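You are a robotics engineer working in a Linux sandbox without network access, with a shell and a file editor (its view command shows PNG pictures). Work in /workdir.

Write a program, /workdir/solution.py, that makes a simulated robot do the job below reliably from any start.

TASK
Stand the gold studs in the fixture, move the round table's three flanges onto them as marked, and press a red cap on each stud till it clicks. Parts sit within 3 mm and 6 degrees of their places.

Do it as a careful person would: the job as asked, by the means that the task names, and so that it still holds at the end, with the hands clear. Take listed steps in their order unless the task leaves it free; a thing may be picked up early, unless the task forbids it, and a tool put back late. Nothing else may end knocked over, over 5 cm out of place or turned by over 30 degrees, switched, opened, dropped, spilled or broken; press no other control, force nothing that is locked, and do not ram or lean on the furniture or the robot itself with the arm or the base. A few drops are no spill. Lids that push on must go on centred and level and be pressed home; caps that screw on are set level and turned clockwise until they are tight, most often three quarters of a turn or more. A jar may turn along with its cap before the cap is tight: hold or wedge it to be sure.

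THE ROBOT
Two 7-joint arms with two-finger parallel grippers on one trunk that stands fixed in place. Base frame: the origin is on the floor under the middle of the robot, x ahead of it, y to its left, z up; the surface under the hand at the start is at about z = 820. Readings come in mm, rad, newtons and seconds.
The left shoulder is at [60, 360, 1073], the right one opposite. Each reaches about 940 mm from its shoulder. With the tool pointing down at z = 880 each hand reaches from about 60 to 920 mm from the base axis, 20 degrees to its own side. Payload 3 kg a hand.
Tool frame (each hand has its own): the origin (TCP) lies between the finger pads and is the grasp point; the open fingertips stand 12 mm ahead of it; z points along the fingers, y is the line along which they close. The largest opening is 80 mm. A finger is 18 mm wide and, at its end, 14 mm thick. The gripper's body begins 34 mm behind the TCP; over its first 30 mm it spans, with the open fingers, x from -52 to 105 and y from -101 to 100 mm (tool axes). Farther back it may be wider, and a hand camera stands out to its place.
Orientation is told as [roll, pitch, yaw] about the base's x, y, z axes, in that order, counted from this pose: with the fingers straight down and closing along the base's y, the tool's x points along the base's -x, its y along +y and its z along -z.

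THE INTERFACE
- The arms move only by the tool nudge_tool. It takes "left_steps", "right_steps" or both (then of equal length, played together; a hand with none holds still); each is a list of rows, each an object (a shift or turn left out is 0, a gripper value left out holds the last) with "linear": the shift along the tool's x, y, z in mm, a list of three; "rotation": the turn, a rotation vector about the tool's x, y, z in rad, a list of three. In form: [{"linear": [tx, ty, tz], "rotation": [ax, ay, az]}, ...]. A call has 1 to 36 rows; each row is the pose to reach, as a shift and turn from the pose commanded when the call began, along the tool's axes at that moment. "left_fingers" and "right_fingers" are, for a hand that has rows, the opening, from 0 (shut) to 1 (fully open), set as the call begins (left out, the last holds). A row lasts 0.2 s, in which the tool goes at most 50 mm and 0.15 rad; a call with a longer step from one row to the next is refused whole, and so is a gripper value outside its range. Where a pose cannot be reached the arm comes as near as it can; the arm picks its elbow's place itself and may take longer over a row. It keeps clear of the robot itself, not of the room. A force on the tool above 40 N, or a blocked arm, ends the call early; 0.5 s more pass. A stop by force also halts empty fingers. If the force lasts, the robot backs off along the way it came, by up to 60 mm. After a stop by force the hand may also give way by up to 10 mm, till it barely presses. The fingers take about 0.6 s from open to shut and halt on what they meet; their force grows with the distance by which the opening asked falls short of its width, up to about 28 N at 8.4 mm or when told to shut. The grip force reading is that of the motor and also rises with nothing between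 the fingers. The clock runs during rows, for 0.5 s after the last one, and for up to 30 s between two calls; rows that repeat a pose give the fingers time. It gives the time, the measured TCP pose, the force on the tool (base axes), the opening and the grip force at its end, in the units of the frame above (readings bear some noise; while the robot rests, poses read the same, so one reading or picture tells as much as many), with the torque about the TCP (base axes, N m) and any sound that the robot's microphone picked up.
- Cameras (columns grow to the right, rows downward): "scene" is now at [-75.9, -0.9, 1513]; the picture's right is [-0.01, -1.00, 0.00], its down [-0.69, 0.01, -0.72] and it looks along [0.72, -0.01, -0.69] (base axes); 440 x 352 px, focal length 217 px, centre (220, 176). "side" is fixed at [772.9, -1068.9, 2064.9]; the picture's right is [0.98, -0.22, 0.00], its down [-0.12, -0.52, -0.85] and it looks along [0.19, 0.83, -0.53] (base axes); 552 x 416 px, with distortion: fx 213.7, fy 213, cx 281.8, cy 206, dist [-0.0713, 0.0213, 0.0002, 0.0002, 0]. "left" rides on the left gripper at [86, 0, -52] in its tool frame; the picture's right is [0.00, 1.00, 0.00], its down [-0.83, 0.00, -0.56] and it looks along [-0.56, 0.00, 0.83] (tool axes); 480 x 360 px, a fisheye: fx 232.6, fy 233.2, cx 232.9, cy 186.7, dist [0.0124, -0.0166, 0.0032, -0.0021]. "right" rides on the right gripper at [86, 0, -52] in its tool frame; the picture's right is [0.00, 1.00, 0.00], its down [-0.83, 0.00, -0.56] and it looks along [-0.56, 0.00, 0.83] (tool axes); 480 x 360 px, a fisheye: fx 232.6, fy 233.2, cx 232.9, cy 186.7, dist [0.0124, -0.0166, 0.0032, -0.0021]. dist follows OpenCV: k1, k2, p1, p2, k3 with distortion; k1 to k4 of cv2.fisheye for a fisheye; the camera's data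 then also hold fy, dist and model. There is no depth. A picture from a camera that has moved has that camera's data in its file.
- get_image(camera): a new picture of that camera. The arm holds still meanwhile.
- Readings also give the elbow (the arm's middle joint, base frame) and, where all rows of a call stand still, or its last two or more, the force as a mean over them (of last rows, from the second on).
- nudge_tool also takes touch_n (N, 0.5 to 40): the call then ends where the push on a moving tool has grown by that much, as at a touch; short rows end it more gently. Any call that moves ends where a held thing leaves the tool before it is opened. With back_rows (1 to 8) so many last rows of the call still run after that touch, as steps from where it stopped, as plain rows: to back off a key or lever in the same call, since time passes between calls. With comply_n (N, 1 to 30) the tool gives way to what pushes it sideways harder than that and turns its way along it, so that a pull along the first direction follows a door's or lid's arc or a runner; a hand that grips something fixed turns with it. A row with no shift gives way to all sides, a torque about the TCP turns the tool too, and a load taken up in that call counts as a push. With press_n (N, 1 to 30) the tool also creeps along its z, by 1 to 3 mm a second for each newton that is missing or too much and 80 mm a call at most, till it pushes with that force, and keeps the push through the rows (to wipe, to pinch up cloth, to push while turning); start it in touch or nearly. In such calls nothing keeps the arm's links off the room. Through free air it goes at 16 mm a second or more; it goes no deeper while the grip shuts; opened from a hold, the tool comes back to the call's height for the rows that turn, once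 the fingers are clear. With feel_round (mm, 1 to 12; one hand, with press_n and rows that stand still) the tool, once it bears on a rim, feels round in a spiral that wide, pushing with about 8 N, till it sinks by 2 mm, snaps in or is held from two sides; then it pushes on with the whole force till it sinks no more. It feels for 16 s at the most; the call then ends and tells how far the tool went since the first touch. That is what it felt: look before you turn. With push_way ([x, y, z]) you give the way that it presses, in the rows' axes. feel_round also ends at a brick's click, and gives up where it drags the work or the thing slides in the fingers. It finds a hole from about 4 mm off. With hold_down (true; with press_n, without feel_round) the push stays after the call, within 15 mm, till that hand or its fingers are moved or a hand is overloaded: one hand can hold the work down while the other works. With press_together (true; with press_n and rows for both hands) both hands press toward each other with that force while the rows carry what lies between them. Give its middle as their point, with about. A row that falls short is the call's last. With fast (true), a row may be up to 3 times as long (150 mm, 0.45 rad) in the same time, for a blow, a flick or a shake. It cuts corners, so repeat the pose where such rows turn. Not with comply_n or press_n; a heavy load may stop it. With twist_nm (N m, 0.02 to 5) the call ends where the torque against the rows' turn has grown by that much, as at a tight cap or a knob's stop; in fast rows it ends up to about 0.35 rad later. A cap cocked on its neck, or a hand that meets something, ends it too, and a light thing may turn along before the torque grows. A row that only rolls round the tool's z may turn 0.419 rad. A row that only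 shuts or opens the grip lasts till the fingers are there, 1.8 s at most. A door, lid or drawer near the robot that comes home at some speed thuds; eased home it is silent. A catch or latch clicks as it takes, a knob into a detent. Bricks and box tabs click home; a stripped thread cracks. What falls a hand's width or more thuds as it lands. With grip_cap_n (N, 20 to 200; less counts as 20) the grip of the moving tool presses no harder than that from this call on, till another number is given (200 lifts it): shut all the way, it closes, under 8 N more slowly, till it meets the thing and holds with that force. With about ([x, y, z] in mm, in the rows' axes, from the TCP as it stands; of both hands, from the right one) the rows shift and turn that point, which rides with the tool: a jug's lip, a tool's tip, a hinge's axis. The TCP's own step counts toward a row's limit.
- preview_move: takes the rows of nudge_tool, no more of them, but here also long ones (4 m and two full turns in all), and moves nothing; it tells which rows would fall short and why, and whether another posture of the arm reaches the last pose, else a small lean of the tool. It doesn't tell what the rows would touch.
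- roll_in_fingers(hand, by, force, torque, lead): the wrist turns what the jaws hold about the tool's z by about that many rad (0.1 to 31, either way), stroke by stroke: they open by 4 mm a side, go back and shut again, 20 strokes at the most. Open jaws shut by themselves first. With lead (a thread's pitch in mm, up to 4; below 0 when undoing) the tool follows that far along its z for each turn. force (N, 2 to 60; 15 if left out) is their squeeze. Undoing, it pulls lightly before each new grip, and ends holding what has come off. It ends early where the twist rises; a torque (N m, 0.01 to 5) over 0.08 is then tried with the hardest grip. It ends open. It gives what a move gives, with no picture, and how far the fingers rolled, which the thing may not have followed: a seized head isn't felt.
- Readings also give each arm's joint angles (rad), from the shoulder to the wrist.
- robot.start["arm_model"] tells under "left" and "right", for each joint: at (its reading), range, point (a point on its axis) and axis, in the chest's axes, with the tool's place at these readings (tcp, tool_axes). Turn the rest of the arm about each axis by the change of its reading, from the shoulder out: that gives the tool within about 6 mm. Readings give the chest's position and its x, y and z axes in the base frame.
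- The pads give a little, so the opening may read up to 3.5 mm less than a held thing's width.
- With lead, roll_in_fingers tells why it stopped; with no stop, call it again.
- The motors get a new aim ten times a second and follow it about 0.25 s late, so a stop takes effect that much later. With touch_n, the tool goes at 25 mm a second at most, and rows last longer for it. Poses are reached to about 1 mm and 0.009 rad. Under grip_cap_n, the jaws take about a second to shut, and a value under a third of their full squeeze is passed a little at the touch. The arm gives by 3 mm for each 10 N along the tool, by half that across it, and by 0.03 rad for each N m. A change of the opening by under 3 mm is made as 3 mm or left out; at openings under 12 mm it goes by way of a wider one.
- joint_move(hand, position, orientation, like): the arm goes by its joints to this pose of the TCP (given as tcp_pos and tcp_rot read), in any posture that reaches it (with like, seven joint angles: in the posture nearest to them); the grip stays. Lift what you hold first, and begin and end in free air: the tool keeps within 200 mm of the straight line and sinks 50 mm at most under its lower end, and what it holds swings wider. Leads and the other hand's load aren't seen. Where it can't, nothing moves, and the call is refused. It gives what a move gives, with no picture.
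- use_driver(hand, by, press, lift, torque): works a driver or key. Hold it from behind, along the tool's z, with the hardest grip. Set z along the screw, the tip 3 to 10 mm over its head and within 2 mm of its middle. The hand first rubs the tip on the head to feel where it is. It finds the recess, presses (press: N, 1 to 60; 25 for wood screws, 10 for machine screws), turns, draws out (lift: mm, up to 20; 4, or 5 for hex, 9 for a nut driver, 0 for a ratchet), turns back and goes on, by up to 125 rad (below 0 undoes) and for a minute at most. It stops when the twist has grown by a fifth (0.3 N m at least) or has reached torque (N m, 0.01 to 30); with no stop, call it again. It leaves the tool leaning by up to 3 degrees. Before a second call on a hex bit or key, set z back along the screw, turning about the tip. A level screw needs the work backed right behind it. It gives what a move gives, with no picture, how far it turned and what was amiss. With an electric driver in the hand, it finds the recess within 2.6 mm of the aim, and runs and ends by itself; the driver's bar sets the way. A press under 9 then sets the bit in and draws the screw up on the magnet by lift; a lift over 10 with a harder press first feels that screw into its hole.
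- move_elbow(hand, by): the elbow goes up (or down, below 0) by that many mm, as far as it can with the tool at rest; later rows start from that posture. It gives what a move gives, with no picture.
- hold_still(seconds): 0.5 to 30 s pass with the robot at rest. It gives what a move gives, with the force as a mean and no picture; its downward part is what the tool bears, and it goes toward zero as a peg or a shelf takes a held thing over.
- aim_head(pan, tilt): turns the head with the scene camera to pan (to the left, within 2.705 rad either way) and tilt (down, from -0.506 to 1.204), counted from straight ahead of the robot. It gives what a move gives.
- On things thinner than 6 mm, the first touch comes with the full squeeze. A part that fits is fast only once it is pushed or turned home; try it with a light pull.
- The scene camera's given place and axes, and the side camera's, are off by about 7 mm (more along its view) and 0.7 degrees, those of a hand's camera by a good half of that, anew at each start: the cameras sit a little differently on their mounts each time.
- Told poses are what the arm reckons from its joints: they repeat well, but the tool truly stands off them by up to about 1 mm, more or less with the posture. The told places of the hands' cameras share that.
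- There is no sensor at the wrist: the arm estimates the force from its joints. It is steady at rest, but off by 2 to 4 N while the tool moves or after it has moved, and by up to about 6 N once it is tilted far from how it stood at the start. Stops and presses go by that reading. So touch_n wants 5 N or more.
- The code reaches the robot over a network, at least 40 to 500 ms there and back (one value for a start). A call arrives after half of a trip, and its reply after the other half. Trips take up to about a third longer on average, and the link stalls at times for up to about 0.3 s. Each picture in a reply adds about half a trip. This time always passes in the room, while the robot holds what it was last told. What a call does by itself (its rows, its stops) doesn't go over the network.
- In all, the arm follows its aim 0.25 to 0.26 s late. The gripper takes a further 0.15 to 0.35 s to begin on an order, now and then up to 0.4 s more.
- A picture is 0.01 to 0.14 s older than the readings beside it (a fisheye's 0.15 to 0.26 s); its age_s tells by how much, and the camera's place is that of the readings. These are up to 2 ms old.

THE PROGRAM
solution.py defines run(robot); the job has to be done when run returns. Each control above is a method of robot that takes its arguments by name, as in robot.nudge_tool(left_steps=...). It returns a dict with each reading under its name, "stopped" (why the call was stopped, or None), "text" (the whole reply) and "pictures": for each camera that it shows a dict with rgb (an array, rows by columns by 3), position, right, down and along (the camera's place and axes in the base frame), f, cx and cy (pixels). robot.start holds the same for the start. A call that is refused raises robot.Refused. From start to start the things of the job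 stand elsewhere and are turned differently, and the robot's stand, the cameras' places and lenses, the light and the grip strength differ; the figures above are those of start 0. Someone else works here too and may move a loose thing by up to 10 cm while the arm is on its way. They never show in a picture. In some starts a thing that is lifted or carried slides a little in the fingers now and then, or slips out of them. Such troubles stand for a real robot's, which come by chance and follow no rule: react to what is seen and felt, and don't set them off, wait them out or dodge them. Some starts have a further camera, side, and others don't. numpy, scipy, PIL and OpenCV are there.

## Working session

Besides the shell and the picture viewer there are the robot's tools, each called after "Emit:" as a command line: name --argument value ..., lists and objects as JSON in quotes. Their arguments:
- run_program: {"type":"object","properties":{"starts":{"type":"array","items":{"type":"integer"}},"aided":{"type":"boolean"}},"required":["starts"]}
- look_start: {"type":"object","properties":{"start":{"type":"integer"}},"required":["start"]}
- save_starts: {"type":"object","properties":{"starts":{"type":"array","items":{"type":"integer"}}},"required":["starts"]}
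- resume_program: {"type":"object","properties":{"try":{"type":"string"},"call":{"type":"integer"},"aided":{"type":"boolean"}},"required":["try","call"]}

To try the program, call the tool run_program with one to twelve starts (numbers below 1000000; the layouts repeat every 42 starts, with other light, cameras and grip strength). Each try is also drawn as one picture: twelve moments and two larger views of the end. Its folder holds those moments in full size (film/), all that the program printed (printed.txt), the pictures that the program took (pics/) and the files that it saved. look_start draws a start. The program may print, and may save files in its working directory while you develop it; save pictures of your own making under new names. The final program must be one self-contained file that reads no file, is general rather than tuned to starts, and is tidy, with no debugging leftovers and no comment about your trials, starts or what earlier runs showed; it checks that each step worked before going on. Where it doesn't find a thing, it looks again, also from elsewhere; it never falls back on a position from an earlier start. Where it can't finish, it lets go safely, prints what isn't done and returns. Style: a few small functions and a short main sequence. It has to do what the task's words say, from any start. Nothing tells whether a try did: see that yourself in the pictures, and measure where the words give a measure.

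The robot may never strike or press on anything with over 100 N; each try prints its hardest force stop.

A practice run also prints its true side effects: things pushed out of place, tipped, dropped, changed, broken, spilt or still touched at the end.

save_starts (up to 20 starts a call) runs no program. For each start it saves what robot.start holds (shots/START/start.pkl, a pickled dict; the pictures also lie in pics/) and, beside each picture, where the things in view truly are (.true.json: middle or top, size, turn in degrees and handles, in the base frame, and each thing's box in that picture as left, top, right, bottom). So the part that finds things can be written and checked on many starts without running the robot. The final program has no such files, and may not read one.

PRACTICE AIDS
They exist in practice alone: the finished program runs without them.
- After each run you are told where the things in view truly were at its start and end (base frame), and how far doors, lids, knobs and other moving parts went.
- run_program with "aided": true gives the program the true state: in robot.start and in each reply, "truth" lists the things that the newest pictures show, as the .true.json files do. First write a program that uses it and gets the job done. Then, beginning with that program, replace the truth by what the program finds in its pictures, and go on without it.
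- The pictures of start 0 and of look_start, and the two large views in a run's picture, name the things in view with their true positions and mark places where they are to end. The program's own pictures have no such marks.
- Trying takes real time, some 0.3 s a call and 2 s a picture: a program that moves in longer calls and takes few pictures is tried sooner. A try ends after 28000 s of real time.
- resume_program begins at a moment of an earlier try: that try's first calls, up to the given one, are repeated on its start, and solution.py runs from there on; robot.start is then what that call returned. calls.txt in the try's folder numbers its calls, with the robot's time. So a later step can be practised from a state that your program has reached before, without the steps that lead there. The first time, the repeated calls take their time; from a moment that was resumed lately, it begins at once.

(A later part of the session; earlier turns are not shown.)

```bash
cd /workdir && cat src/a_*.py src/b_*.py src/c_*.py src/d_*.py
```

```text
"""Studded flanges: stand the studs in the fixture, lay the flanges on them, cap the studs.

Lengths are in mm, angles in degrees. A hand's pose is [x, y, z, yaw, pitch, roll]: at pitch 0 the fingers point down
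and the hand's camera looks along the yaw; a positive pitch lifts the camera. The hands never roll, only parts do.
"""
from contextlib import ExitStack, contextmanager, suppress
from itertools import chain, islice, permutations, product

import cv2
import numpy as np
from numpy.linalg import norm
from scipy.spatial.transform import Rotation

BENCH, BAR_TOP, TABLE_TOP, TABLE_RADIUS = 820.0, 836.0, 888.0, 190.0
UP = np.array([0.0, 0.0, 1.0])
CAMERA = np.array([86.4, 0.0, -51.65])
CAMERA_AXES = np.array([[0, 1, 0], [-0.8268, 0, -0.5625], [-0.5625, 0, 0.8268]])


class Trouble(Exception):
    """A step has not worked."""


# ---------------------------------------------------------------- geometry

def wrap(angle):
    return (angle + 180) % 360 - 180


def unit(vectors):
    return vectors / np.maximum(norm(vectors, axis=-1, keepdims=True), 1e-9)


def heading(yaw):
    yaw = np.radians(yaw)
    return np.stack([np.cos(yaw), np.sin(yaw), np.zeros_like(yaw)], -1)


def bearing(vector):
    return np.degrees(np.arctan2(vector[..., 1], vector[..., 0]))


def spin(yaw):
    return np.stack([heading(yaw), heading(yaw + 90), UP], -1)


def pose_at(point, yaw, pitch=0.0, roll=0.0):
    """One pose, or many."""
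    return np.stack(np.broadcast_arrays(*np.asarray(point, float).T, yaw, pitch, roll), -1)


def shifted(pose, shift):
    return pose + pose_at(shift, 0)


def tool_axes(poses):
    """The tool's x, y and z axes, as columns."""
    ahead, left = heading(poses[..., 3]), heading(poses[..., 3] + 90)
    pitch, roll = np.radians(poses[..., 4:5]), np.radians(poses[..., 5:6])
    down = -UP * np.cos(pitch) - ahead * np.sin(pitch)
    return np.stack([UP * np.sin(pitch) - ahead * np.cos(pitch), left * np.cos(roll) + down * np.sin(roll),
                     down * np.cos(roll) - left * np.sin(roll)], -1)


def placed(points, poses):
    """Points that ride with the tool, in the base frame, for one pose or many."""
    return points @ np.swapaxes(tool_axes(poses), -1, -2) + poses[..., None, :3]


def between(start, end, step, turn):
    """Evenly spaced poses after start, up to end."""
    count = max(norm(end[:3] - start[:3]) / step, norm(end[3:] - start[3:]) / turn, 1)
    return np.linspace(start, end, int(np.ceil(count)) + 1)[1:]


def block(x0, x1, y0, y1, top, bottom=700):
    """An upright prism: middle x and y, half sizes, yaw, rounding, bottom, top."""
    return [(x0 + x1) / 2, (y0 + y1) / 2, (x1 - x0) / 2, (y1 - y0) / 2, 0, 0, bottom, top]


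def post(x, y, radius, top, bottom=700):
    return [x, y, 0, 0, 0, radius, bottom, top]


def gap(points, prisms, within=30):
    """The distance from each point to the nearest prism: negative inside, and at most `within`."""
    shape, points = points.shape[:-1], points.reshape(-1, 3).astype(np.float32)
    nearest = np.full(len(points), within, np.float32)
    x, y, z = np.ascontiguousarray(points.T)
    low, high = points.min(0, initial=1e4) - within, points.max(0, initial=-1e4) + within
    for px, py, hx, hy, yaw, radius, bottom, top in np.asarray(prisms, np.float32):
        cos, sin = np.cos(np.radians(yaw)), np.sin(np.radians(yaw))
        wide, deep = abs(cos) * hx + abs(sin) * hy + radius, abs(sin) * hx + abs(cos) * hy + radius
        if top < low[2] or px + wide < low[0] or px - wide > high[0] or py + deep < low[1] or py - deep > high[1]:
            continue
        near = np.flatnonzero((z < top + within) & (abs(x - px) < wide + within) & (abs(y - py) < deep + within))
        dx, dy = x[near] - px, y[near] - py
        u, v = abs(dx * cos + dy * sin) - hx, abs(dy * cos - dx * sin) - hy
        side = np.hypot(np.maximum(u, 0), np.maximum(v, 0)) + np.minimum(np.maximum(u, v), 0) - radius
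        over = np.maximum(bottom - z[near], z[near] - top)
        distance = np.hypot(np.maximum(side, 0), np.maximum(over, 0)) + np.minimum(np.maximum(side, over), 0)
        nearest[near] = np.minimum(nearest[near], distance)
    return nearest.reshape(shape)


def widened(prisms, margin):
    """Prisms that are wider by the margin; one below zero also makes them lower."""
    return prisms + [0, 0, 0, 0, 0, margin, 0, min(margin, 0)]


def combinations(*choices):
    """Every combination of the choices, as one array for each of them."""
    return [grid.ravel() for grid in np.meshgrid(*choices, indexing="ij")]


def box_skin(xs, ys, zs, spacing):
    """Points all over a box."""
    grid = np.array(list(product(*(np.linspace(a, b, int(np.ceil((b - a) / spacing)) + 1) for a, b in (xs, ys, zs)))))
    return grid[((grid == grid.min(0)) | (grid == grid.max(0))).any(1)]


def ring(radius, count=24):
    return radius * heading(np.arange(count) * 360 / count)


def finger_skin():
    """The finger on the +y side, with the hand shut."""
    slices = []
    for z in (12.5, 8, 3, -3, -8, -13, -18, -23, -29):
        half = np.interp(-z, [3, 29], [9, 10.5])
        slices.append(box_skin((-half, half), (0, np.interp(-z, [3, 23], [14, 25])), (z, z), 6.5))
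    return np.vstack(slices)


FINGER = finger_skin()
HAND_BODY = np.vstack([
    *(box_skin((-x, x), (-y, y), (z, z), spacing) for x, y, z, spacing in (
        (16.5, 60, -34, 11), (14, 86, -34, 10), (10, 101, -36, 10), (17, 101, -39, 17), (19.5, 102, -45, 13))),
    *(box_skin((x, x), (-102, 102), (-100, -58), 15) for x in (-28, 28)), box_skin((-52, -30), (-14, 14), (-75, -45.5), 11),
    box_skin((30, 70), (-12, 12), (-80, -58), 14), box_skin((76, 106), (-16, 16), (-85, -48), 12.5),
    ring(48) - 110 * UP, ring(55) - 150 * UP])


def hand_skin(opening):
    finger = FINGER + [0, opening / 2, 0]
    return np.vstack([finger, finger * [1, -1, 1], HAND_BODY])


def room(skin, poses, prisms, within=8):
    """For each pose: how far the skin keeps from the prisms."""
    return gap(placed(skin, poses), prisms, within).min(-1, initial=within)


def clear(skin, poses, prisms, margin=1.0):
    """Which of the poses keep the skin farther than the margin from the prisms."""
    free = np.ones(len(poses), bool)
    for some in (skin[::29], skin[3::6], skin):
        if free.any():
            free[free] = room(some, poses[free], prisms, margin + 1) > margin
    return free


def distinct(path):
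    return path[:1] + [b for a, b in zip(path, path[1:]) if norm(a - b) > 0.1]


def trace(path, step=6.0, turn=4.0):
    """Poses close together along a path, without its first one."""
    return np.vstack([between(a, b, step, turn) for a, b in zip(path, path[1:])])


# ---------------------------------------------------------------- arms

class Arm:
    """One arm with its hand and camera."""

    def __init__(self, robot, side):
        self.robot, self.side, self.sign = robot, side, 1 if side == "left" else -1
        self.shoulder = np.array([60.0, 360.0 * self.sign, 1073.0])
        self.rest = pose_at([400, 480 * self.sign, 1080], 0)
        self.mount, self.bias, self.casts = np.zeros(6), np.zeros(3), []
        self.opening, self.held, self.grip = 80.0, None, None
        self.note(robot.start, self.rest)

    @property
    def parked(self):
        return self.at(self.rest)

    def note(self, reply, expected):
        """Takes the readings; the yaw is counted on, so that it tells how far the wrist is wound."""
        self.axes = Rotation.from_euler("xyz", reply[self.side + "_tcp_rot"]).as_matrix() * [-1, 1, -1]
        yaw = expected[3] + wrap(bearing(self.axes[:, 1]) - 90 - expected[3])
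        pitch = np.degrees(np.arctan2(self.axes[2, 0], -self.axes[2, 2]))
        self.pose = pose_at(reply[self.side + "_tcp_pos"] + self.bias, yaw, pitch)
        self.width = reply[self.side + "_grip_width"]
        return reply

    def rows(self, poses):
        turns = Rotation.from_matrix(self.axes.T @ tool_axes(poses)).as_rotvec()
        for before, turn in zip(turns, turns[1:]):
            if norm(turn - before) > np.pi:
                turn -= 2 * np.pi * unit(turn)
        shifts = (poses[:, :3] - self.pose[:3]) @ self.axes
        return {self.side + "_steps": [{"linear": s.tolist(), "rotation": t.tolist()} for s, t in zip(shifts, turns)]}

    def nudge(self, poses, **options):
        reply = self.robot.nudge_tool(**self.rows(poses), **options)
        return self.note(reply, (self.pose + poses[-1]) / 2)

    def check_load(self):
        """Keeps track of what the hand holds; raises Trouble if that is gone."""
        if self.held:
            self.held.pose = self.carried(self.pose)
            if self.width < 4:
                raise Trouble(f"a {self.held.kind} has slipped out")

    def at(self, pose):
        return norm(self.pose[:3] - pose[:3]) < 4 and norm(self.pose[3:] - pose[3:]) < 2.5

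    def move(self, *goals):
        """Goes straight from goal to goal; raises Trouble if it is stopped, falls short or loses what it holds."""
        poses = trace([self.pose, *np.repeat(goals, 2, 0)[:-1]], 26 if self.held and self.held.kind not in FLANGES else 45, 7.5)
        for some in np.array_split(poses, len(poses) // 23 + 1):
            stopped = self.nudge(some)["stopped"]
            self.check_load()
            if not stopped and not self.at(some[-1]) and norm(self.pose - some[-1]) < 25:
                stopped = self.nudge(between(self.pose, some[-1], 5, 2))["stopped"]
            if stopped or not self.at(some[-1]):
                raise Trouble(f"the {self.side} hand did not get there ({stopped or 'out of reach'})")

    def feel(self, goal, step=4.0, force=7):
        """Goes slowly toward the goal, and tries again after an early touch; tells whether it was held up."""
        for _ in range(2):
            self.nudge(between(self.pose, goal, max(step, norm(goal[:3] - self.pose[:3]) / 35), 3), touch_n=force)
            self.check_load()
            if norm(goal[:3] - self.pose[:3]) < 7:
                return False
        return True

    @contextmanager
    def visit(self, goal, **options):
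        """Feels its way to the goal, and in the end comes back the same way, whatever has happened."""
        start = self.pose
        try:
            yield self.feel(goal, **options)
        finally:
            for _ in range(2):
                if not self.nudge(between(self.pose, start, 12, 5))["stopped"]:
                    break
        self.check_load()

    def press(self, force, rows=4, **options):
        return self.nudge(np.tile(self.pose, (rows, 1)), press_n=force, **options)

    def fingers(self, opening):
        self.opening = opening
        self.nudge(self.pose[None], **{self.side + "_fingers": opening / 80})

    def look(self):
        self.note(self.robot.hold_still(seconds=0.5), self.pose)
        return View(self.robot.get_image(camera=self.side)["pictures"][self.side], self)

    def can_follow(self, path):
        try:
            return "every row is in reach" in self.robot.preview_move(**self.rows(trace([self.pose, *path], 200, 25)))["text"]
        except self.robot.Refused:
            return False

    def wound(self, poses):
        """The same poses, with each yaw counted from the middle of the wrist's range."""
        middle = bearing(poses[..., :3] - self.shoulder) - 45 * self.sign
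        return pose_at(poses[..., :3], middle + wrap(poses[..., 3] - middle), poses[..., 4])

    def strain(self, poses):
        """How awkward poses are for this arm: 0 is easy, and from 100 on they are out of reach."""
        tool = tool_axes(poses)[..., 2]
        hub = poses[..., :3] - 207 * tool - self.shoulder
        outward = heading(bearing(hub))
        forward = np.sum(tool * outward, -1)
        wrist = hub - 88 * unit(outward - tool * forward[..., None])
        reach = norm(wrist, axis=-1)
        forearm = np.arcsin(wrist[..., 2] / reach) - np.arccos(np.minimum((reach ** 2 + 47624) / (785.6 * reach), 1))
        bend = np.degrees(forearm - np.arctan2(tool[..., 2], forward)) - 12
        twist = wrap(self.sign * (poses[..., 3] - bearing(hub)) + 45)
        excess = np.maximum([reach - 670, 340 - reach, 15 - bend, abs(twist) - 130, -self.sign * hub[..., 1] - 590], 0)
        return np.tensordot([2, 1, 2, 3, 1.5], excess, 1)

    def take(self, part):
        """Notes how the part sits in the hand."""
        offset = (part.centre - self.pose[:3]) @ self.axes * [1, part.flat, 1]
        self.held, self.grip = part, pose_at(offset, *(part.pose[3:] - self.pose[3:]))

    def carried(self, poses):
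        """The held part's poses for poses of the hand."""
        return pose_at(placed(self.grip[None, :3], poses)[..., 0, :], *(poses[..., 3:] + self.grip[3:]).T)

    def load(self):
        """Points on what the hand holds, in the tool's frame."""
        if not self.held:
            return np.zeros((0, 3))
        return (placed(SKINS[self.held.kind], self.carried(self.pose)) - self.pose[:3]) @ tool_axes(self.pose)


# ---------------------------------------------------------------- pictures

def colour_map(rgb, grey, colour):
    """How much each pixel has of a colour."""
    smooth = cv2.GaussianBlur((rgb / grey).astype(np.float32), (0, 0), 0.6)
    if colour in ("light", "dark"):
        return smooth.mean(2) * (1 if colour == "light" else -1)
    red, green, blue = np.moveaxis(smooth, 2, 0) / (smooth.max(2) + 0.35)
    warm, yellow = red - green, green - blue
    if colour == "steel":
        return np.clip(14 * (blue - red), -0.7, 1.3)
    return np.clip({"gold": np.minimum(3.5 * yellow + 7 * np.minimum(warm, 0), 5.5 * yellow - 4 * warm),
                    "red": 2.4 * warm - 5 * abs(yellow),
                    "warm": 3.2 * (red - blue),
                    "ruddy": warm / np.maximum(red - blue, 0.1),
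                    "green": 5 * (green - np.maximum(red, blue)),
                    "blue": 3.5 * (blue - red)}[colour], 0, 1)


def first_hits(eye, rays, prisms):
    """How far each ray goes before it meets a prism; these are plain blocks and posts."""
    depth = np.full(len(rays), 3000, np.float32)
    for x, y, half_x, half_y, yaw, radius, bottom, top in prisms:
        start = ((eye - [x, y, (bottom + top) / 2]) @ spin(yaw)).astype(np.float32)
        way = (rays @ spin(yaw) + 1e-7).T.astype(np.float32)
        middle = -start[:, None] / way
        half = np.float32([[half_x + radius], [half_y + radius], [(top - bottom) / 2]]) / abs(way)
        if radius:
            level = way[0] ** 2 + way[1] ** 2
            middle[0] = -(start[:2] @ way[:2]) / level
            half[0] = np.sqrt(np.maximum(middle[0] ** 2 - (start[:2] @ start[:2] - radius ** 2) / level, 0))
        enters, leaves = (middle - half).max(0), (middle + half).min(0)
        depth = np.where((0 < enters) & (enters < leaves), np.minimum(depth, enters), depth)
    return depth


class View:
    """A picture from a hand's fisheye camera."""

    def __init__(self, picture, arm):
        self.tcp, self.tool, self.width = arm.pose[:3], arm.axes, arm.width
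        self.focal, self.middle = np.array([picture["f"], picture["fy"]]), np.array([picture["cx"], picture["cy"]])
        self.lens = np.r_[picture["dist"][::-1], 1]
        self.rgb, self.depth, self.prisms, self.maps = picture["rgb"], None, None, {}
        self.remount(arm.mount)
        grey = np.median(cv2.blur(self.rgb.astype(np.float32), (2, 2))[self.free], 0)
        arm.casts.append(grey / grey.mean())
        usual = np.median(arm.casts, 0)
        self.grey = grey.mean() * np.clip(arm.casts[-1], usual - 0.02, usual + 0.02)

    def remount(self, mount):
        """Corrects the camera's nominal place by a shift and a turn in its own axes."""
        self.eye = self.tcp + self.tool @ (CAMERA + mount[:3] @ CAMERA_AXES)
        self.axes = Rotation.from_rotvec(mount[3:]).as_matrix().T @ CAMERA_AXES @ self.tool.T
        free = np.zeros(self.rgb.shape[:2], np.uint8)
        cv2.circle(free, tuple(map(int, self.middle)), int(1.06 * self.focal[0]), 1, -1)
        finger, levels = FINGER + [0, self.width / 2, 0], np.unique(FINGER[:, 2])
        for piece, pair in product((finger, finger * [1, -1, 1]), zip(levels, levels[1:])):
            self.cover(free, piece[np.isin(piece[:, 2], pair)] @ self.tool.T + self.tcp)
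        palm = self.project(box_skin((21, 21), (-150, 150), (-37, -37), 10) @ self.tool.T + self.tcp)
        cv2.fillPoly(free, [np.vstack([palm, palm[::-1] + [0, 200]]).astype(np.int32)], 0)
        self.free = cv2.erode(free, np.ones((3, 3), np.uint8), borderValue=0) > 0

    def furnish(self, prisms):
        """Works out how far each pixel sees; it is 0 where the hand or the lens's rim is in the way."""
        height, width = self.free.shape
        pixels = np.mgrid[0.5:height:2, 0.5:width:2][::-1].reshape(2, -1).T
        depth = first_hits(self.eye, self.rays(pixels), prisms).reshape(height // 2, width // 2)
        self.depth, self.prisms = cv2.resize(depth, (width, height)) * self.free, prisms
        return self

    def cover(self, mask, points, value=0):
        cv2.fillConvexPoly(mask, cv2.convexHull(self.project(points).round().astype(np.int32)), value)

    def project(self, points):
        local = (points - self.eye) @ self.axes.T
        aside = np.maximum(np.hypot(local[..., 0], local[..., 1]), 1e-9)
        angle = np.minimum(np.arctan2(aside, local[..., 2]), 1.5)
        return self.middle + self.focal * local[..., :2] * (angle * np.polyval(self.lens, angle ** 2) / aside)[..., None]

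    def rays(self, pixels):
        flat = (pixels - self.middle) / self.focal
        angle = bent = np.minimum(norm(flat, axis=-1, keepdims=True), 1.5)
        for _ in range(5):
            angle = bent / np.polyval(self.lens, angle ** 2)
        return np.concatenate([unit(flat) * np.sin(angle), np.cos(angle)], -1) @ self.axes

    def map(self, colour):
        if colour not in self.maps:
            self.maps[colour] = colour_map(self.rgb, self.grey, colour)
        return self.maps[colour]

    def sample(self, colour, points, hiding=True):
        """The colour at points in space; not a number where they are hidden."""
        pixels = self.project(points).reshape(len(points), -1, 2).astype(np.float32)
        values = cv2.remap(self.map(colour), pixels, None, cv2.INTER_LINEAR, borderValue=np.nan)
        if hiding:
            depth = cv2.remap(self.depth, pixels, None, cv2.INTER_NEAREST)
            values[norm(points - self.eye, axis=-1).reshape(depth.shape) > depth + 7] = np.nan
        return values.reshape(points.shape[:-1])

    def edge_shifts(self, colour, points, normals, reach):
        """For outline points: how many pixels along their normals the colour falls most steeply, and by how much."""
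        pixel = norm(points - self.eye, axis=1) / self.focal[0]
        steps = np.arange(-reach - 1.5, reach + 1.6, 0.5)
        profile = self.sample(colour, points[:, None] + (pixel[:, None] * steps)[..., None] * normals[:, None], False)
        falls = np.nan_to_num(profile[:, :-4] - profile[:, 4:])
        best = 1 + np.argmax(falls[:, 1:-1] * (1 - 0.4 * (steps[3:-3] / reach) ** 2), 1)
        before, fall, after = (falls[np.arange(len(best)), best + k] for k in (-1, 0, 1))
        fraction = np.clip((after - before) / (2 * np.maximum(2 * fall - before - after, 1e-6)), -1, 1)
        return steps[best + 2] + 0.5 * fraction, fall

    def blobs(self, colour, parts):
        """The patches of a colour that the parts do not explain: where each one's ray ends, and its area in mm²."""
        unexplained = np.ones(self.free.shape, np.uint8)
        for part in sorted(parts, key=lambda part: not part.flat):
            self.cover(unexplained, part.points())
            if part.flat:
                self.cover(unexplained, placed(ring(20), part.pose), 1)
        mask = (self.map(colour) > 0.6) & (0 < self.depth) & (self.depth < 450)
        _, _, sizes, middles = cv2.connectedComponentsWithStats(mask & cv2.erode(unexplained, np.ones((5, 5), np.uint8)))
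        for size, (u, v) in zip(sizes[1:, cv2.CC_STAT_AREA], middles[1:]):
            depth = self.depth[round(v), round(u)]
            if size > 10 and depth > 0:
                yield self.eye + depth * self.rays(np.array([u, v])), size * (depth / self.focal[0]) ** 2


# ---------------------------------------------------------------- the station, measured from the round table's axis

FIXTURE_X, LANE_X, SEATS_Y = -240.0, -345.0, (150.0, 25.0, -100.0)
LANDMARKS = [("light", -277.4, -262.2, y - 37.3, y + 37.3, 824.4) for y in SEATS_Y] + [
    ("dark", -140.6, -119.6, -294.5, -205.5, 860.5), ("light", -275.0, -195.0, -501.0, -337.0, 828.0)]
BAR = ("light", -261.1, -218.9, -161.2, 211.4, BAR_TOP)
PAD = np.array([[9.5, 1.5, 8.7], [9.5, 8.8, 8.7], [9.5, 8.8, -5.4], [-9.5, 8.8, -5.4], [-9.5, 1.5, -5.4]])
FURNITURE = [
    block(-510, 2000, -2000, 2000, BENCH),
    post(0, 0, TABLE_RADIUS, TABLE_TOP, 876), post(0, 0, 72, 876), block(-90, 90, -90, 90, 830),        # round table
    *(post(x, y, 6.5, 839) for x, y in product((-78, 78), repeat=2)),
    post(0, 0, 30, 891.5, 880), *([*(spin(turn) @ [x, y, 0])[:2], 14, 4, turn + 57 * np.sign(y * (128 - x)), 0, 880, 891]
                                  for turn, x, y in product(range(0, 360, 90), (100, 156), (-38, 38))),
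    [130, -130, 42, 11, -45, 0, 906, 917], post(109, -109, 9, 975, 902), post(156, -156, 25, 990),       # its sensor
    [135, -135, 35, 8, -45, 0, 915, 995],
    block(-278, -205, -161, 211, 824), block(-261, -219, -161, 211, BAR_TOP),                           # fixture
    block(-227.5, -112.5, -311, -188.5, 860), post(-184, -284, 13, 871), post(-184, -223, 14, 868),     # control box
    [-184, -223, 16, 4.5, 45, 0, 700, 883], block(-145, -124, -329, -170, 823), block(-216, -194, -329, -170, 823),
    [-81, -237, 32, 3.5, 4, 0, 700, 824], [0, -227, 51, 4, 10, 0, 700, 824],                            # its cable
    post(-105, -405, 45, 870), block(-275, -195, -501, -337, 828),                                      # cup, plate
    block(-15, 200, -470, -280, 856), block(8, 60, -456, -382, 865), block(55, 200, -465, -285, 869),   # scale
    block(-90, -20, -620, -475, 830), block(-95, -50, -730, -640, 850),                                 # bolts, gauge
    block(-135, -55, -885, -765, 858), block(0, 200, -900, -520, 1150),                                 # test rig
]
FIXED = len(FURNITURE) + 1      # with the trays


class Station:
    """Where the station stands, and where the trays begin in it (x and y)."""

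    def __init__(self, origin, yaw):
        self.origin, self.yaw, self.trays = origin, yaw, (-300, 215)

    def point(self, *local):
        return self.origin + np.stack(np.broadcast_arrays(*local), -1) @ spin(self.yaw).T

    def local(self, points):
        return (points - self.origin) @ spin(self.yaw)

    def prisms(self):
        prisms = np.array(FURNITURE + [block(self.trays[0], 200, self.trays[1], 520, 865)], float)
        prisms[:, :2] = self.point(prisms[:, 0], prisms[:, 1], 0)[:, :2]
        prisms[:, 4] += self.yaw
        return prisms


def spot_station(view):
    """Searches a picture for the landmarks together: the best match's score, and the station that it gives."""
    best = (0, None)
    for yaw in range(-12, 13, 2):
        score = 0
        for colour, x0, x1, y0, y1, z in LANDMARKS:
            pattern = np.pad(np.ones((round((x1 - x0) / 2.5), round((y1 - y0) / 2.5)), np.float32), [(2, 2), (5, 5)])
            xs = 500 + (x0 + x1) / 2 + 2.5 * (np.arange(240 + len(pattern)) - (len(pattern) - 1) / 2)
            ys = -250 + (y0 + y1) / 2 + 2.5 * (np.arange(380 + len(pattern.T)) - (len(pattern.T) - 1) / 2)
            plan = np.nan_to_num(abs(view.sample(colour, Station(np.zeros(3), yaw).point(xs[:, None], ys, z))), nan=1)
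            plan[::2, ::2] += 0.1
            score = score + cv2.matchTemplate(plan, pattern, cv2.TM_CCOEFF_NORMED) * (1 if colour == "light" else -1)
        row, column = np.unravel_index(score.argmax(), score.shape)
        if score.max() / len(LANDMARKS) > best[0]:
            best = score.max() / len(LANDMARKS), Station(spin(yaw) @ [500 + 2.5 * row, -250 + 2.5 * column, 0], yaw)
    return best


def outline(corners, eye):
    """Points along a line through the corners, and the normals to their right as the eye sees them."""
    sides = [(np.linspace(a, b, int(norm(b - a) / 10) + 6)[1:-1], b - a) for a, b in zip(corners, corners[1:])]
    return np.vstack([points for points, _ in sides]), np.vstack([unit(np.cross(way, eye - points)) for points, way in sides])


def edge_rows(view, colour, points, normals, reach, station=None):
    """One equation for each edge point: how the mount and the station move it, its offset in pixels, and a weight."""
    shifts, falls = view.edge_shifts(colour, points, normals, reach)
    rows = np.c_[-normals @ view.axes.T, -np.cross(points - view.eye, normals) @ view.axes.T, np.zeros((len(points), 3))]
    if station:
        rows[:, 6:] = np.c_[normals[:, :2], np.radians(np.cross(points - station.origin, normals)[:, 2])]
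    return np.c_[rows * view.focal[0] / norm(points - view.eye, axis=1, keepdims=True), shifts, np.clip(falls / 0.25, 0, 1)]


def pad_rows(view, reach):
    pad = PAD + [0, view.width / 2, 0]
    return np.vstack([edge_rows(view, "dark", *outline(corners @ view.tool.T + view.tcp, view.eye), reach)
                      for corners in (pad[::-1], pad * [1, -1, 1])]) * ([1] * 10 + [5])


def landmark_rows(view, station, reach):
    found = [np.zeros((0, 11))]
    for colour, x0, x1, y0, y1, z in LANDMARKS + [BAR]:
        points, normals = outline(station.point(np.r_[x0, x1, x1, x0, x0], np.r_[y0, y0, y1, y1, y0], z), view.eye)
        seen = np.isfinite(view.sample(colour, points)) & (norm(points - view.eye, axis=1) < 350)
        if seen.any():
            found.append(edge_rows(view, colour, points[seen], normals[seen], reach, station))
    return np.vstack(found)


def robust_step(found, stiffness, offset):
    """Least squares that lets outliers go; each unknown is also tied, by its stiffness, to where it began."""
    rows, shifts, weights, step = found[:, :9], found[:, 9], found[:, 10], np.zeros(9)
    for scale in (4, 2, 1, 1):
        trust = weights / (1 + ((rows @ step - shifts) / scale) ** 2)
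        step = np.linalg.solve((rows.T * trust) @ rows + np.diag(stiffness), (rows.T * trust) @ shifts - stiffness * offset)
    return step


def calibrate(arm, views, station):
    """Fits the camera's mount and the station's place to the finger pads and the landmarks.

    Gives the station as this arm sees it, and the share of the edge points that agree."""
    for pads, marks in zip((18, 9, 4, 3, 3, 3, 3, 3, 3, 3, 2, 2), (0, 0, 0, 14, 12, 10, 8, 6, 4, 3, 2, 2)):
        found = [pad_rows(view, pads) for view in views]
        found += [landmark_rows(view.furnish(station.prisms()) if marks in (14, 4) else view, station, marks)
                  for view in views if marks]
        found = np.vstack(found)
        step = robust_step(found, np.repeat([0.1, 1e5 if 0 < marks < 9 else 1e8, 0.01], 3), np.r_[arm.mount, 0, 0, 0])
        arm.mount, station = arm.mount + step[:6], Station(station.origin + [*step[6:8], 0], station.yaw + step[8])
        for view in views:
            view.remount(arm.mount)
    return station, np.mean((abs(found[:, 9]) < 1) & (found[:, 10] > 0.3))
```

```bash
cd /workdir && cat src/e_*.py src/f_*.py src/g_*.py
```

```text
# ---------------------------------------------------------------- parts

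def rod(radius, ends, levels):
    return np.vstack([ring(radius, 10) @ spin(18.0 * level) + z * UP for level, z in enumerate(np.linspace(*ends, levels))])


def flange_outline(offset):
    """Points round a flange and round its middle hole, moved out of the metal by the offset."""
    normals = heading(np.r_[0:61.1:30.5, 61.1, 61.1, 61.1, 61.1, 75.5])
    quarter = np.array([[46.0, 0, 0]]) * np.r_[1, 1, 1, 0.75, 0.5, 0.25, 0, 0][:, None]
    quarter = quarter + normals * (35.5 + offset - quarter[:, :1] * 22.5 / 46)
    quarters = [quarter * [x, y, 1] for x, y in product((1, -1), repeat=2)]
    return np.vstack(quarters + [ring(22.5 - offset, 16)])


COLOURS = {"stud": "gold", "cap": "red", "brass": "warm", "copper": "warm", "blue": "blue", "rake": "steel"}
FLANGES = ("brass", "copper", "blue")
PLATE = np.vstack([flange_outline(0) + 3 * UP, flange_outline(0) - 3 * UP])
SKINS = {"stud": np.vstack([rod(9, (15.5, 18.5), 2), rod(5, (-18.5, 10), 5)]), "cap": rod(7, (-12, 12), 4),
         "rake": np.vstack([PLATE] + [rod(5, (-31, -8), 4) + [x, 0, 0] for x in (-46, 46)]), **dict.fromkeys(FLANGES, PLATE)}
DIAMETER, LYING = {"stud": 10, "cap": 14}, {"stud": -97, "cap": -90}
POSTURES = {kind: ((0, [0]), (pitch, range(0, 360, 20))) for kind, pitch in LYING.items()}
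OFFSETS = np.array([-1.1, -3.0, 1.1, 3.0])
ROUND_OUTLINES = {      # along the axis, radius, and angle round the axis, counted from across the line of sight
    "stud": np.array([*product((-16, -10, -4, 2, 8), [5], (0, 180)), *product([-18.5], [4.6], (-50, -90, -130)),
                      *product([18.5], [9], range(10, 171, 26)), *product([15.5], [9], (-12, -38, -142, -168))]),
    "cap": np.array([*product((-10, -5, 0, 5, 10), [7], (0, 180)), *product([12], [7], range(30, 151, 30)),
                     *product([-12], [7], range(-150, -29, 30))])}


def flat_outlines(kind, poses, eye):
    """Points just inside and just outside the outline of a flange; only the rake's top face shows its colour."""
    points = placed(flange_outline(0), poses)
    normals = placed(flange_outline(1), poses) - points
    faces = np.sign(np.sum(normals * (points - eye), -1, keepdims=True) + 1e6 * (kind == "rake"))
    points = points - 3 * faces * tool_axes(poses)[:, None, :, 2]
    return np.concatenate([points + offset * normals for offset in OFFSETS], 1)


def round_outlines(kind, poses, eye):
    """Points just inside and just outside the outline that a round part shows to the eye."""
    along, radius, angle = ROUND_OUTLINES[kind].T[..., None]
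    axis, sight = tool_axes(poses)[:, None, :, 2], unit(poses[:, None, :3] - eye)
    across = unit(np.cross(axis, sight))
    upward, sideways = np.cross(sight, across) * np.sin(np.radians(angle)), across * np.cos(np.radians(angle))
    rim = np.cross(axis, across) * np.sign(np.sum(axis * sight, -1, keepdims=True)) * np.sin(np.radians(angle))
    points = poses[:, None, :3] + along * axis + radius * (sideways + rim)
    points[..., 2] = np.maximum(points[..., 2], BAR_TOP * (poses[:, 2:3] > BAR_TOP + 12))       # a pocket hides a stud's foot
    return np.concatenate([points + offset * (sideways + upward) for offset in OFFSETS], 1)


class Part:
    """A loose part, with a pose like a hand's: it stands at pitch 0, and lying, its foot points along the yaw."""

    def __init__(self, kind, pose):
        self.kind, self.pose, self.flat, self.glimpsed = kind, pose, kind not in POSTURES, False

    @property
    def centre(self):
        return self.pose[:3]

    @property
    def lying(self):
        return 45 < abs(self.pose[4]) < 135

    @property
    def standing(self):
        return abs(self.pose[4]) <= 45

    @property
    def leaning(self):
        return self.flat and norm(self.pose[4:]) > 3

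    def points(self):
        return placed(SKINS[self.kind], self.pose)

    def prisms(self):
        (x, y, z, yaw), top = self.pose[:4], self.points()[:, 2].max()
        if self.flat:
            studs = [post(*tip[:2], 5, tip[2]) for tip in placed(np.array([[-46, 0, -31], [46, 0, -31]]), self.pose)]
            plate = [[x, y, half, 0, yaw, radius, z - 15, placed(PLATE, self.pose)[:, 2].max()]
                     for half, radius in ((0, 35.5), (25, 25), (46, 13))]
            return plate + studs * (self.kind == "rake")
        if self.kind == "cap":
            return [[x, y, 12, 7, yaw, 0, 700, top] if self.lying else post(x, y, 7, top)]
        if self.lying:
            return [[x, y, 18.5, 5, yaw, 0, 700, z + 6], [*placed(17 * UP[None], self.pose)[0, :2], 2, 9, yaw, 0, 700, top]]
        return [post(x, y, 9, z - 15), post(x, y, 5, top)]

    def contrast(self, view, poses):
        """For each pose and outline point: how much more of the part's colour is inside than outside."""
        points = (flat_outlines if self.flat else round_outlines)(self.kind, poses, view.eye)
        inside, outside = np.split(view.sample(COLOURS[self.kind], points), 2, 1)
        if self.kind == "rake":     # steel has little colour, so a step in brightness counts too
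            within, without = np.split(view.sample("light", points), 2, 1)
            inside = inside + np.minimum(3 * abs(within - without) / (within + without + 0.1), 0.5)
        return inside - outside

    def choose(self, views, poses):
        """Takes the pose that matches best, of those that are not sunk into the bench."""
        poses = poses[placed(SKINS[self.kind][::3], poses)[..., 2].min(1) > BENCH - 1.5]
        scores = sum(np.nan_to_num(self.contrast(view, poses) - 0.2).mean(1) for view in views)
        self.pose = poses[np.argmax(scores)]
        return scores.max()

    def fit(self, views, free=False):
        """Moves the pose to the best match nearby; only a free fit changes the height and the slope."""
        steps = [3, 3, 3 * free, 4 if self.flat else 12 * self.lying, 5 * free * (self.lying or self.leaning), 5 * free * self.leaning]
        moves = np.array(list(product(*([0, -step, step] if step else [0] for step in steps))))
        for scale in (1, 1, 0.5, 0.5, 0.25, 0.25, 0.12, 0.12, 0.06):
            score = self.choose(views, self.pose + scale * moves)
        return score

    def land(self, views):
        """Lowers a part that seems to float over the bench along a line of sight, if it matches about as well there."""
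        drops = np.arange(0, 15, 0.5)
        drop = drops[np.argmin(gap(self.points() - drops[:, None, None] * UP, widened(views[0].prisms, 2), 1).min(1) > 0.2)]
        if drop > 2 and self.points()[:, 2].min() - drop < BAR_TOP - 5:
            floating, score = self.pose, self.choose(views, self.pose[None])
            sights = self.centre - [view.eye for view in views]
            self.choose(views, shifted(self.pose, drop * sights / -sights[:, 2:]))
            if self.fit(views) < 0.85 * score:
                self.pose = floating

    def lean(self, views):
        """Lets a flat part lean on something, if it matches clearly better so."""
        self.pose = pose_at(self.centre, self.pose[3])
        score, level = self.fit(views, True), self.pose
        if self.support(views)[1] < 0.8:
            *shift, turn, slope, way = combinations((0, -7, 7), (0, -7, 7), (0, -9, 9), (0, -12, 12), (10, 22, 35), range(0, 360, 30))
            self.choose(views[:3], level + pose_at(np.transpose(shift), turn, *(slope * heading(way).T[:2])))
            if self.fit(views, True) < score + 0.06 * len(views) or norm(self.pose[4:]) < 6.5:
                self.pose = level

    def settle(self, views):
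        """A part that seems to be all but at rest on the bench or on the round table is taken to be so."""
        if self.flat and len(views) > 1:
            self.lean(views)
        if self.leaning:
            return
        self.land(views)
        resting = pose_at(self.centre, self.pose[3], LYING[self.kind] if self.lying else self.pose[4] * (not self.flat))
        resting[2] += BENCH - placed(SKINS[self.kind], resting)[:, 2].min()
        if self.flat and self.centre[2] > 880:
            resting[2] = np.clip(self.centre[2], TABLE_TOP + 3.5, TABLE_TOP + 6)
        if abs(resting[2] - self.pose[2]) < (5 if self.flat else 2.2):
            self.pose = resting
            self.fit(views)

    def shade(self, views, colour, points):
        """The colour at points of the part, given in its own frame, in all the views that show them."""
        values = np.hstack([view.sample(colour, placed(points, self.pose)) for view in views])
        return values[np.isfinite(values)]

    def orient(self, view):
        """Turns a cap's pose end for end if a close view shows its dark bore at the other end than its foot."""
        facing = tool_axes(self.pose)[:, 2] @ unit(view.eye - self.centre)
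        end = self.shade([view], "light", np.vstack([ring(4, 12), ring(2, 8)]) + 12 * np.sign(facing) * UP)
        if self.kind == "cap" and abs(facing) > 0.72 and norm(view.eye - self.centre) < 150 and len(end) > 15:
            if (np.percentile(end, 10) < 0.6 * np.percentile(end, 90)) != (facing > 0):
                self.pose = pose_at(self.centre, self.pose[3] + 180, -180 - self.pose[4] if self.lying else 180 - self.pose[4])

    def support(self, views):
        """How much of the part is in sight, summed over the views, and how well that much matches."""
        contrast = np.hstack([self.contrast(view, self.pose[None])[0] for view in views])
        seen = np.isfinite(contrast)
        return seen.mean() * len(views), contrast[seen].sum() / max(seen.sum(), 1)

    def shows_in(self, views):
        seen, match = self.support(views)
        if seen < 0.35 or match < (0.53 if self.kind == "rake" else 0.4):
            return False
        if COLOURS[self.kind] == "warm":
            return (np.percentile(self.shade(views, "ruddy", flange_outline(-5)), 75) > 0.42) == (self.kind == "copper")
        return True


def grid(reach, step):
    return np.array([[x, y, 0] for x, y in product(np.arange(-reach, reach + 1, step), repeat=2)])


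def best_views(views, kind, centre):
    """The nearest views that show the place; flat parts must not be seen too much from the side."""
    flat = kind not in POSTURES
    views = [view for view in views if np.isfinite(view.sample("light", centre + ring(30 if flat else 8))).mean() > 0.4
             and norm(view.eye - centre) < 450 and unit(view.eye - centre)[2] > 0.42 * flat]
    return sorted(views, key=lambda view: norm(view.eye - centre))[:4]


def best_part(kind, views, centres):
    """The part of this kind, about one of the centres, that matches the views best."""
    found = []
    for pitch, yaws in POSTURES.get(kind, [(0, range(0, 180, 10))]):
        part = Part(kind, None)
        part.choose(views[:3], np.vstack([pose_at(centres, yaw, pitch) for yaw in yaws]))
        found.append((part.fit(views, free=len(views) > 1), part))
    part = max(found, key=lambda pair: pair[0])[1]
    part.settle(views)
    return part


def discover(kind, views, known, allowed):
    """The parts of a kind that the views show, besides the known ones, at allowed places; the surest come first."""
    found, flat = [], kind not in POSTURES
    for view in views:
        for spot, area in view.blobs(COLOURS[kind], known + found):
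            back = (view.eye - spot) / (view.eye - spot)[2]
            near = best_views(views, kind, spot + 7 * back)
            if area < (500 if flat else 40) or not allowed(kind, spot) or not near:
                continue
            rises = [4, 18] if flat else [1, 7, 13, 19, 25]
            part = best_part(kind, near, np.vstack([spot + rise * back + (grid(30, 6) if flat else grid(8, 4)) for rise in rises]))
            if part.shows_in(near) and allowed(kind, part.centre) and all(
                    norm(part.centre - other.centre) > (30 if other.flat and flat else 10) for other in known + found):
                part.glimpsed = part.support([view for view in near if norm(view.eye - spot) < 300] or near[:1])[0] < 1.5
                found.append(part)
    return sorted(found, key=lambda part: -np.prod(part.support(best_views(views, kind, part.centre) or views)))


# ---------------------------------------------------------------- moving about

class Cell:
    """The robot, and what it knows of its surroundings."""

    def __init__(self, robot):
        self.robot = robot
        self.arms = self.left, self.right = Arm(robot, "left"), Arm(robot, "right")
        self.station, self.seats, self.parts = None, {}, []
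        self.rake, self.rake_home, self.pushes = None, None, []
        self.focus, self.inspected, self.setbacks, self.chance = None, None, 0, np.random.default_rng(0)

    def all(self, *kinds):
        return [part for part in self.parts if part.kind in kinds]

    def obstacles(self, *ignored):
        return np.vstack([self.station.prisms()] + [part.prisms() for part in self.parts if part not in ignored])

    def leg(self, arm, start, end):
        """The two ends of the lowest way, between two poses or above them, that keeps the hand and its load clear."""
        skin, prisms = np.vstack([hand_skin(arm.width), arm.load()]), self.obstacles()
        ways = [[start, end]] + [[pose_at([*start[:2], z], *start[3:]), pose_at([*end[:2], z], *end[3:])]
                                 for z in max(start[2], end[2]) + np.arange(0, 400, 12)]
        for way in ways:
            if room(skin, between(*way, 14, 7), prisms, 13).min() > 12:
                return way
        raise Trouble("there is no free way")

    def detour(self, start, end):
        """Two places by which a load keeps over the open bench, where it is easily picked up if it slips out."""
        if norm(self.station.local(start)[:2]) < TABLE_RADIUS and start[2] > TABLE_TOP + 30:
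            return start, self.station.point(LANE_X, 0, end[2])
        lane = self.station.point(LANE_X, np.arange(-940, 240, 40), min(start[2], end[2]))
        places, prisms = np.vstack([start, end, lane]), self.obstacles()[1:]
        prisms[:, 6] = BENCH
        nearness = 70 - gap(np.linspace(places, places[:, None], 15) * [1, 1, 0] + (BENCH + 40) * UP, prisms, 70).clip(0)
        risks = norm(places - places[:, None], axis=-1) * (400 + np.mean(nearness ** 2, 0))
        totals = risks[0][:, None] + risks + risks[1] + 0.01 * np.tri(len(places))
        return places[list(np.unravel_index(totals.argmin(), totals.shape))]

    def routes(self, arm, goal):
        """Routes to the goal: a detour for a load, the direct one, and one that turns the hand where the arm is at ease."""
        easy = arm.shoulder + 520 * heading(bearing(goal[:3] - arm.shoulder)) - 70 * UP
        for places in [self.detour(arm.pose[:3], goal[:3])] * bool(arm.held) + [[], [easy, easy]]:
            stops = distinct([arm.pose, *(pose_at(place, *end[3:]) for place, end in zip(places, (arm.pose, goal))), goal])
            corners = [pose for start, end in zip(stops, stops[1:]) for pose in self.leg(arm, start, end)]
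            yield distinct([arm.pose, *corners, goal])[1:] or [goal]

    def park(self, arm):
        """Puts the empty hand up out of the way, with the arm in its easy posture."""
        if not arm.parked:
            raised = shifted(arm.pose, max(1010 - arm.pose[2], 0) * UP)
            uncrossed = shifted(raised, [0, arm.sign * max(-150 - arm.sign * raised[1], 0), 0])
            arm.nudge(trace([arm.pose, raised, uncrossed], 40, 7))
            like = [-0.35, -0.6, 0, 2.55, 0, 1.15, -0.35]
            arm.note(self.robot.joint_move(hand=arm.side, position=arm.rest[:3].tolist(), orientation=[0, 0, 0], like=like),
                     arm.rest)

    def try_travel(self, arm, path):
        """Goes to the start of the path if the arm can get there and follow it."""
        self.park(self.right if arm is self.left else self.left)
        for route in self.routes(arm, path[0]):
            if arm.can_follow([*route, *path[1:]]):
                arm.move(*route)
                return True
        return False

    def ranked(self, arms, poses, costs):
        """Arm, pose and the pose's number, from the easiest on; after setbacks the order is stirred."""
        options = []
        for arm in arms:
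            wound, strain = arm.wound(poses), arm.strain(poses)
            totals = costs + strain + 0.04 * abs(wound[:, 3] - arm.pose[3]) + 15 * arm.parked
            totals += self.chance.normal(0, 3 * self.setbacks, len(poses))
            options += [(totals[k], arm, wound[k], k) for k in np.flatnonzero(strain < 100)]
        return [option[1:] for option in sorted(options, key=lambda option: option[0])]

    def begin(self, options):
        """Travels to the first of the options (arm, path, ...) that the arm can follow, and gives it; else None."""
        refused = []
        for option in options:
            arm, path = option[:2]
            if not any(other is arm and norm((path[-1] - pose) / [5, 5, 5, 1, 0.7, 1]) < 18 for other, pose in refused):
                if self.try_travel(arm, path):
                    return option
                refused.append((arm, path[-1]))
            if len(refused) > 10:
                break
        return None


# ---------------------------------------------------------------- looking

NEEDED = {"brass": 1, "copper": 1, "blue": 1, "stud": 6, "cap": 6}
WORK_AREA = ((-515, -275, -900, 515), (-275, -100, -760, 515), (-100, -20, -630, 220), (-20, 130, -280, 220))
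SURVEY = {      # place in the station, yaw, elevation and distance of each picture
    "left": [(-250, 30, 830, 75, 55, 200), (-230, 20, 840, 0, 68, 200), (-30, 80, 895, 20, 60, 200),
             (-30, -80, 895, -30, 60, 200), (-110, 0, 895, -170, 85, 200), (-235, -120, 840, -90, 58, 200),
             (-150, 5, 830, -2, 30, 215), (-143, -46, 830, 18, 30, 215), (-124, -84, 830, 34, 30, 215)],
    "right": [(-240, -270, 830, 0, 65, 220), (-105, -270, 830, 90, 75, 230), (-110, -330, 830, 175, 72, 220),
              (-160, -520, 830, 175, 72, 220), (-240, -500, 830, 0, 65, 220), (-170, -420, 830, -70, 65, 230)]}


def look(cell, arm):
    return arm.look().furnish(cell.station.prisms())


def look_at(cell, arms, target, yaw=None, elevation=55, distance=190, earlier=()):
    """A picture of the target from about the given direction, away from the earlier views; None if there is none."""
    turn, slope, pitch = combinations(np.arange(-180, 180, 30), np.unique([elevation, 22, 32, 45, 65]), np.arange(-30, 46, 15))
    yaws = turn + (yaw or 0)
    ways = UP * np.sin(np.radians(slope))[:, None] - heading(yaws) * np.cos(np.radians(slope))[:, None]
    poses = pose_at(target + distance * ways, yaws, pitch)
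    poses[:, :3] -= tool_axes(poses) @ CAMERA
    good = (slope - pitch >= 40) & (slope - pitch <= 88) & (first_hits(target, ways, widened(cell.station.prisms(), 3)) > distance)
    for view in earlier:
        good &= ways @ unit(view.eye - target) < 0.9
    good[good] = clear(hand_skin(max(arm.width for arm in arms)), poses[good], cell.obstacles(), 8)
    costs = 2 * abs(slope - elevation) + 0.5 * abs(pitch) + abs(turn) * (yaw is not None)
    option = cell.begin((arm, [pose]) for arm, pose, _ in cell.ranked(arms, poses[good], costs[good]))
    return option and look(cell, option[0])


def allowed(station, kind, point):
    """Whether a part of the job can be there; spare parts and brass fittings lie elsewhere."""
    x, y, z = station.local(point)
    if np.hypot(x, y) < TABLE_RADIUS and z > 880:
        return kind in FLANGES
    return (z < 895 and any(x0 < x < x1 and y0 < y < y1 for x0, x1, y0, y1 in WORK_AREA)
            and (x < station.trays[0] + 10 or y < station.trays[1] + 10) and gap(point, station.prisms()[:-1]) > -4)


def review(cell, views):
    """Brings what is known of the parts up to date with the views."""
    for part in cell.all(*NEEDED):
        near = [view for view in best_views(views, part.kind, part.centre) if norm(view.eye - part.centre) < 270]
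        if near and not covered(cell, part) and part.support(near)[0] > 0.7:
            part.fit(near, free=len(near) > 1)
            part.settle(near)
            if part.glimpsed or not part.shows_in(near):
                cell.parts.remove(part)
    for kind in lacking(cell):
        found = discover(kind, views, cell.parts, lambda *place: allowed(cell.station, *place))
        cell.parts += found[:NEEDED[kind] - len(cell.all(kind))]


def covered(cell, part):
    """Whether a stud has a flange or a cap on it."""
    return part.kind == "stud" and any(
        other.centre[2] > BAR_TOP and norm(other.centre[:2] - part.centre[:2]) < (50 if other.flat else 5)
        for other in cell.all("cap", *FLANGES))


def lacking(cell):
    return [kind for kind, count in NEEDED.items() if len(cell.all(kind)) < count]


def look_round(cell, target, count=2):
    views = []
    for _ in range(count):
        views += filter(None, [look_at(cell, cell.arms, target, earlier=views)])
    review(cell, views)
    return views


def take_pictures(cell, arm):
    views = [look_at(cell, [arm], cell.station.point(x, y, z), *direction) for x, y, z, *direction in SURVEY[arm.side]]
    return [view for view in views if view]


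def find_station(cell):
    """Finds the station roughly, from high above."""
    cell.park(cell.right)
    for x, y in ((480, 180), (560, 60), (480, 300), (420, 60)):
        cell.left.move(pose_at([x, y, 1150], 0))
        score, station = spot_station(cell.left.look().furnish([block(-2000, 2000, -2000, 2000, BENCH)]))
        if score > 0.35:
            return station
    raise Trouble("the fixture was not found")


def lettering(word):
    """A word as it looks on a label, at two pixels a millimetre."""
    ink = cv2.putText(np.zeros((80, 400), np.uint8), word.upper(), (10, 60), cv2.FONT_HERSHEY_SIMPLEX, 2, 255, 7)
    x, y, width, height = cv2.boundingRect(ink)
    ink = cv2.resize(ink[y:y + height, x:x + width], (20 * len(word), 21), interpolation=cv2.INTER_AREA)
    return cv2.GaussianBlur(np.pad(-ink.astype(np.float32), [(0, 0), (66 - 10 * len(word),) * 2]), (0, 0), 1)


def read_labels(station, views):
    """Which flange each seat of the fixture is marked for: the seat's y for each kind."""
    scores = {}
    for y, kind in product(SEATS_Y, FLANGES):
        label = station.point(np.arange(-262, -277, -0.5)[:, None], y + np.arange(36, -36, -0.5), 824.4)
        plans = (view.sample("light", label) for view in views)
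        scores[kind, y] = max((cv2.matchTemplate(plan, lettering(kind), cv2.TM_CCOEFF_NORMED).max()
                               for plan in plans if np.isfinite(plan).all()), default=0)
    return dict(max((list(zip(FLANGES, ys)) for ys in permutations(SEATS_Y)), key=lambda pairs: sum(map(scores.get, pairs))))


def measure_trays(station, view):
    """The green tray stands a little differently each time."""
    x, y = combinations(np.arange(-360, -150, 3), np.arange(180, 360, 3))
    green = view.sample("green", station.point(x, y, 826)[None], hiding=False)[0] > 0.5
    if green.sum() > 300:
        station.trays = np.percentile(x[green], 1) - 8, np.percentile(y[green], 1) - 6


def survey(cell):
    """Measures the station and both cameras, reads the labels, and finds the parts."""
    cell.station, views = find_station(cell), []
    for arm in cell.arms:
        pictures, station = take_pictures(cell, arm), cell.station
        for _ in range(3):
            station, share = calibrate(arm, pictures, station)
            if share > 0.75:
                break
        else:
            raise Trouble("the station was not made out")
        if arm is cell.left:
            cell.station = station
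        arm.bias = cell.station.point(-220, -300, 0) - station.point(-220, -300, 0)
        arm.pose[:3] += arm.bias
        for view in pictures:
            view.tcp = view.tcp + arm.bias
            view.remount(arm.mount)
        views += [view.furnish(cell.station.prisms()) for view in pictures]
    measure_trays(cell.station, views[0])
    cell.seats = read_labels(cell.station, views)
    review(cell, views)
    search(cell, views)


def unseen(cell, place, views):
    """Whether a lacking part could be at the place without showing well in any of the views."""
    return any(allowed(cell.station, kind, place) and all(norm(view.eye - place) > 250 for view in best_views(views, kind, place))
               for kind in lacking(cell))


def search(cell, views=()):
    """Looks for lacking parts at the places that the views do not show well, the nearest first."""
    x, y = combinations(np.arange(-490, 130, 25), np.arange(-890, 515, 25))
    floor = cell.station.point(x, y, 843 - 14 * (abs(x - FIXTURE_X) > 25))
    top = cell.station.point(*ring(115, 8)[:, :2].T, TABLE_TOP + 6)
    places = np.vstack([top, floor[gap(floor, cell.station.prisms()) > 0]])
    likely = cell.station.point(-180, -150, 830) if cell.focus is None else cell.focus
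    while lacking(cell):
        places = [place for place in places if unseen(cell, place, views)]
        if not places:
            raise Trouble(f"not all parts were found ({', '.join(lacking(cell))})")
        nearest = min(places, key=lambda place: norm(place - likely))
        places, views = [place for place in places if norm(place - nearest) > 30], look_round(cell, nearest)


def take_stock(cell):
    """Finds the lacking parts, and has a good look at those that were only glimpsed."""
    search(cell)
    for centre in [part.centre for part in cell.parts if part.glimpsed]:
        look_round(cell, centre, 3)
    for part in cell.parts:
        part.glimpsed = False
    search(cell)
```

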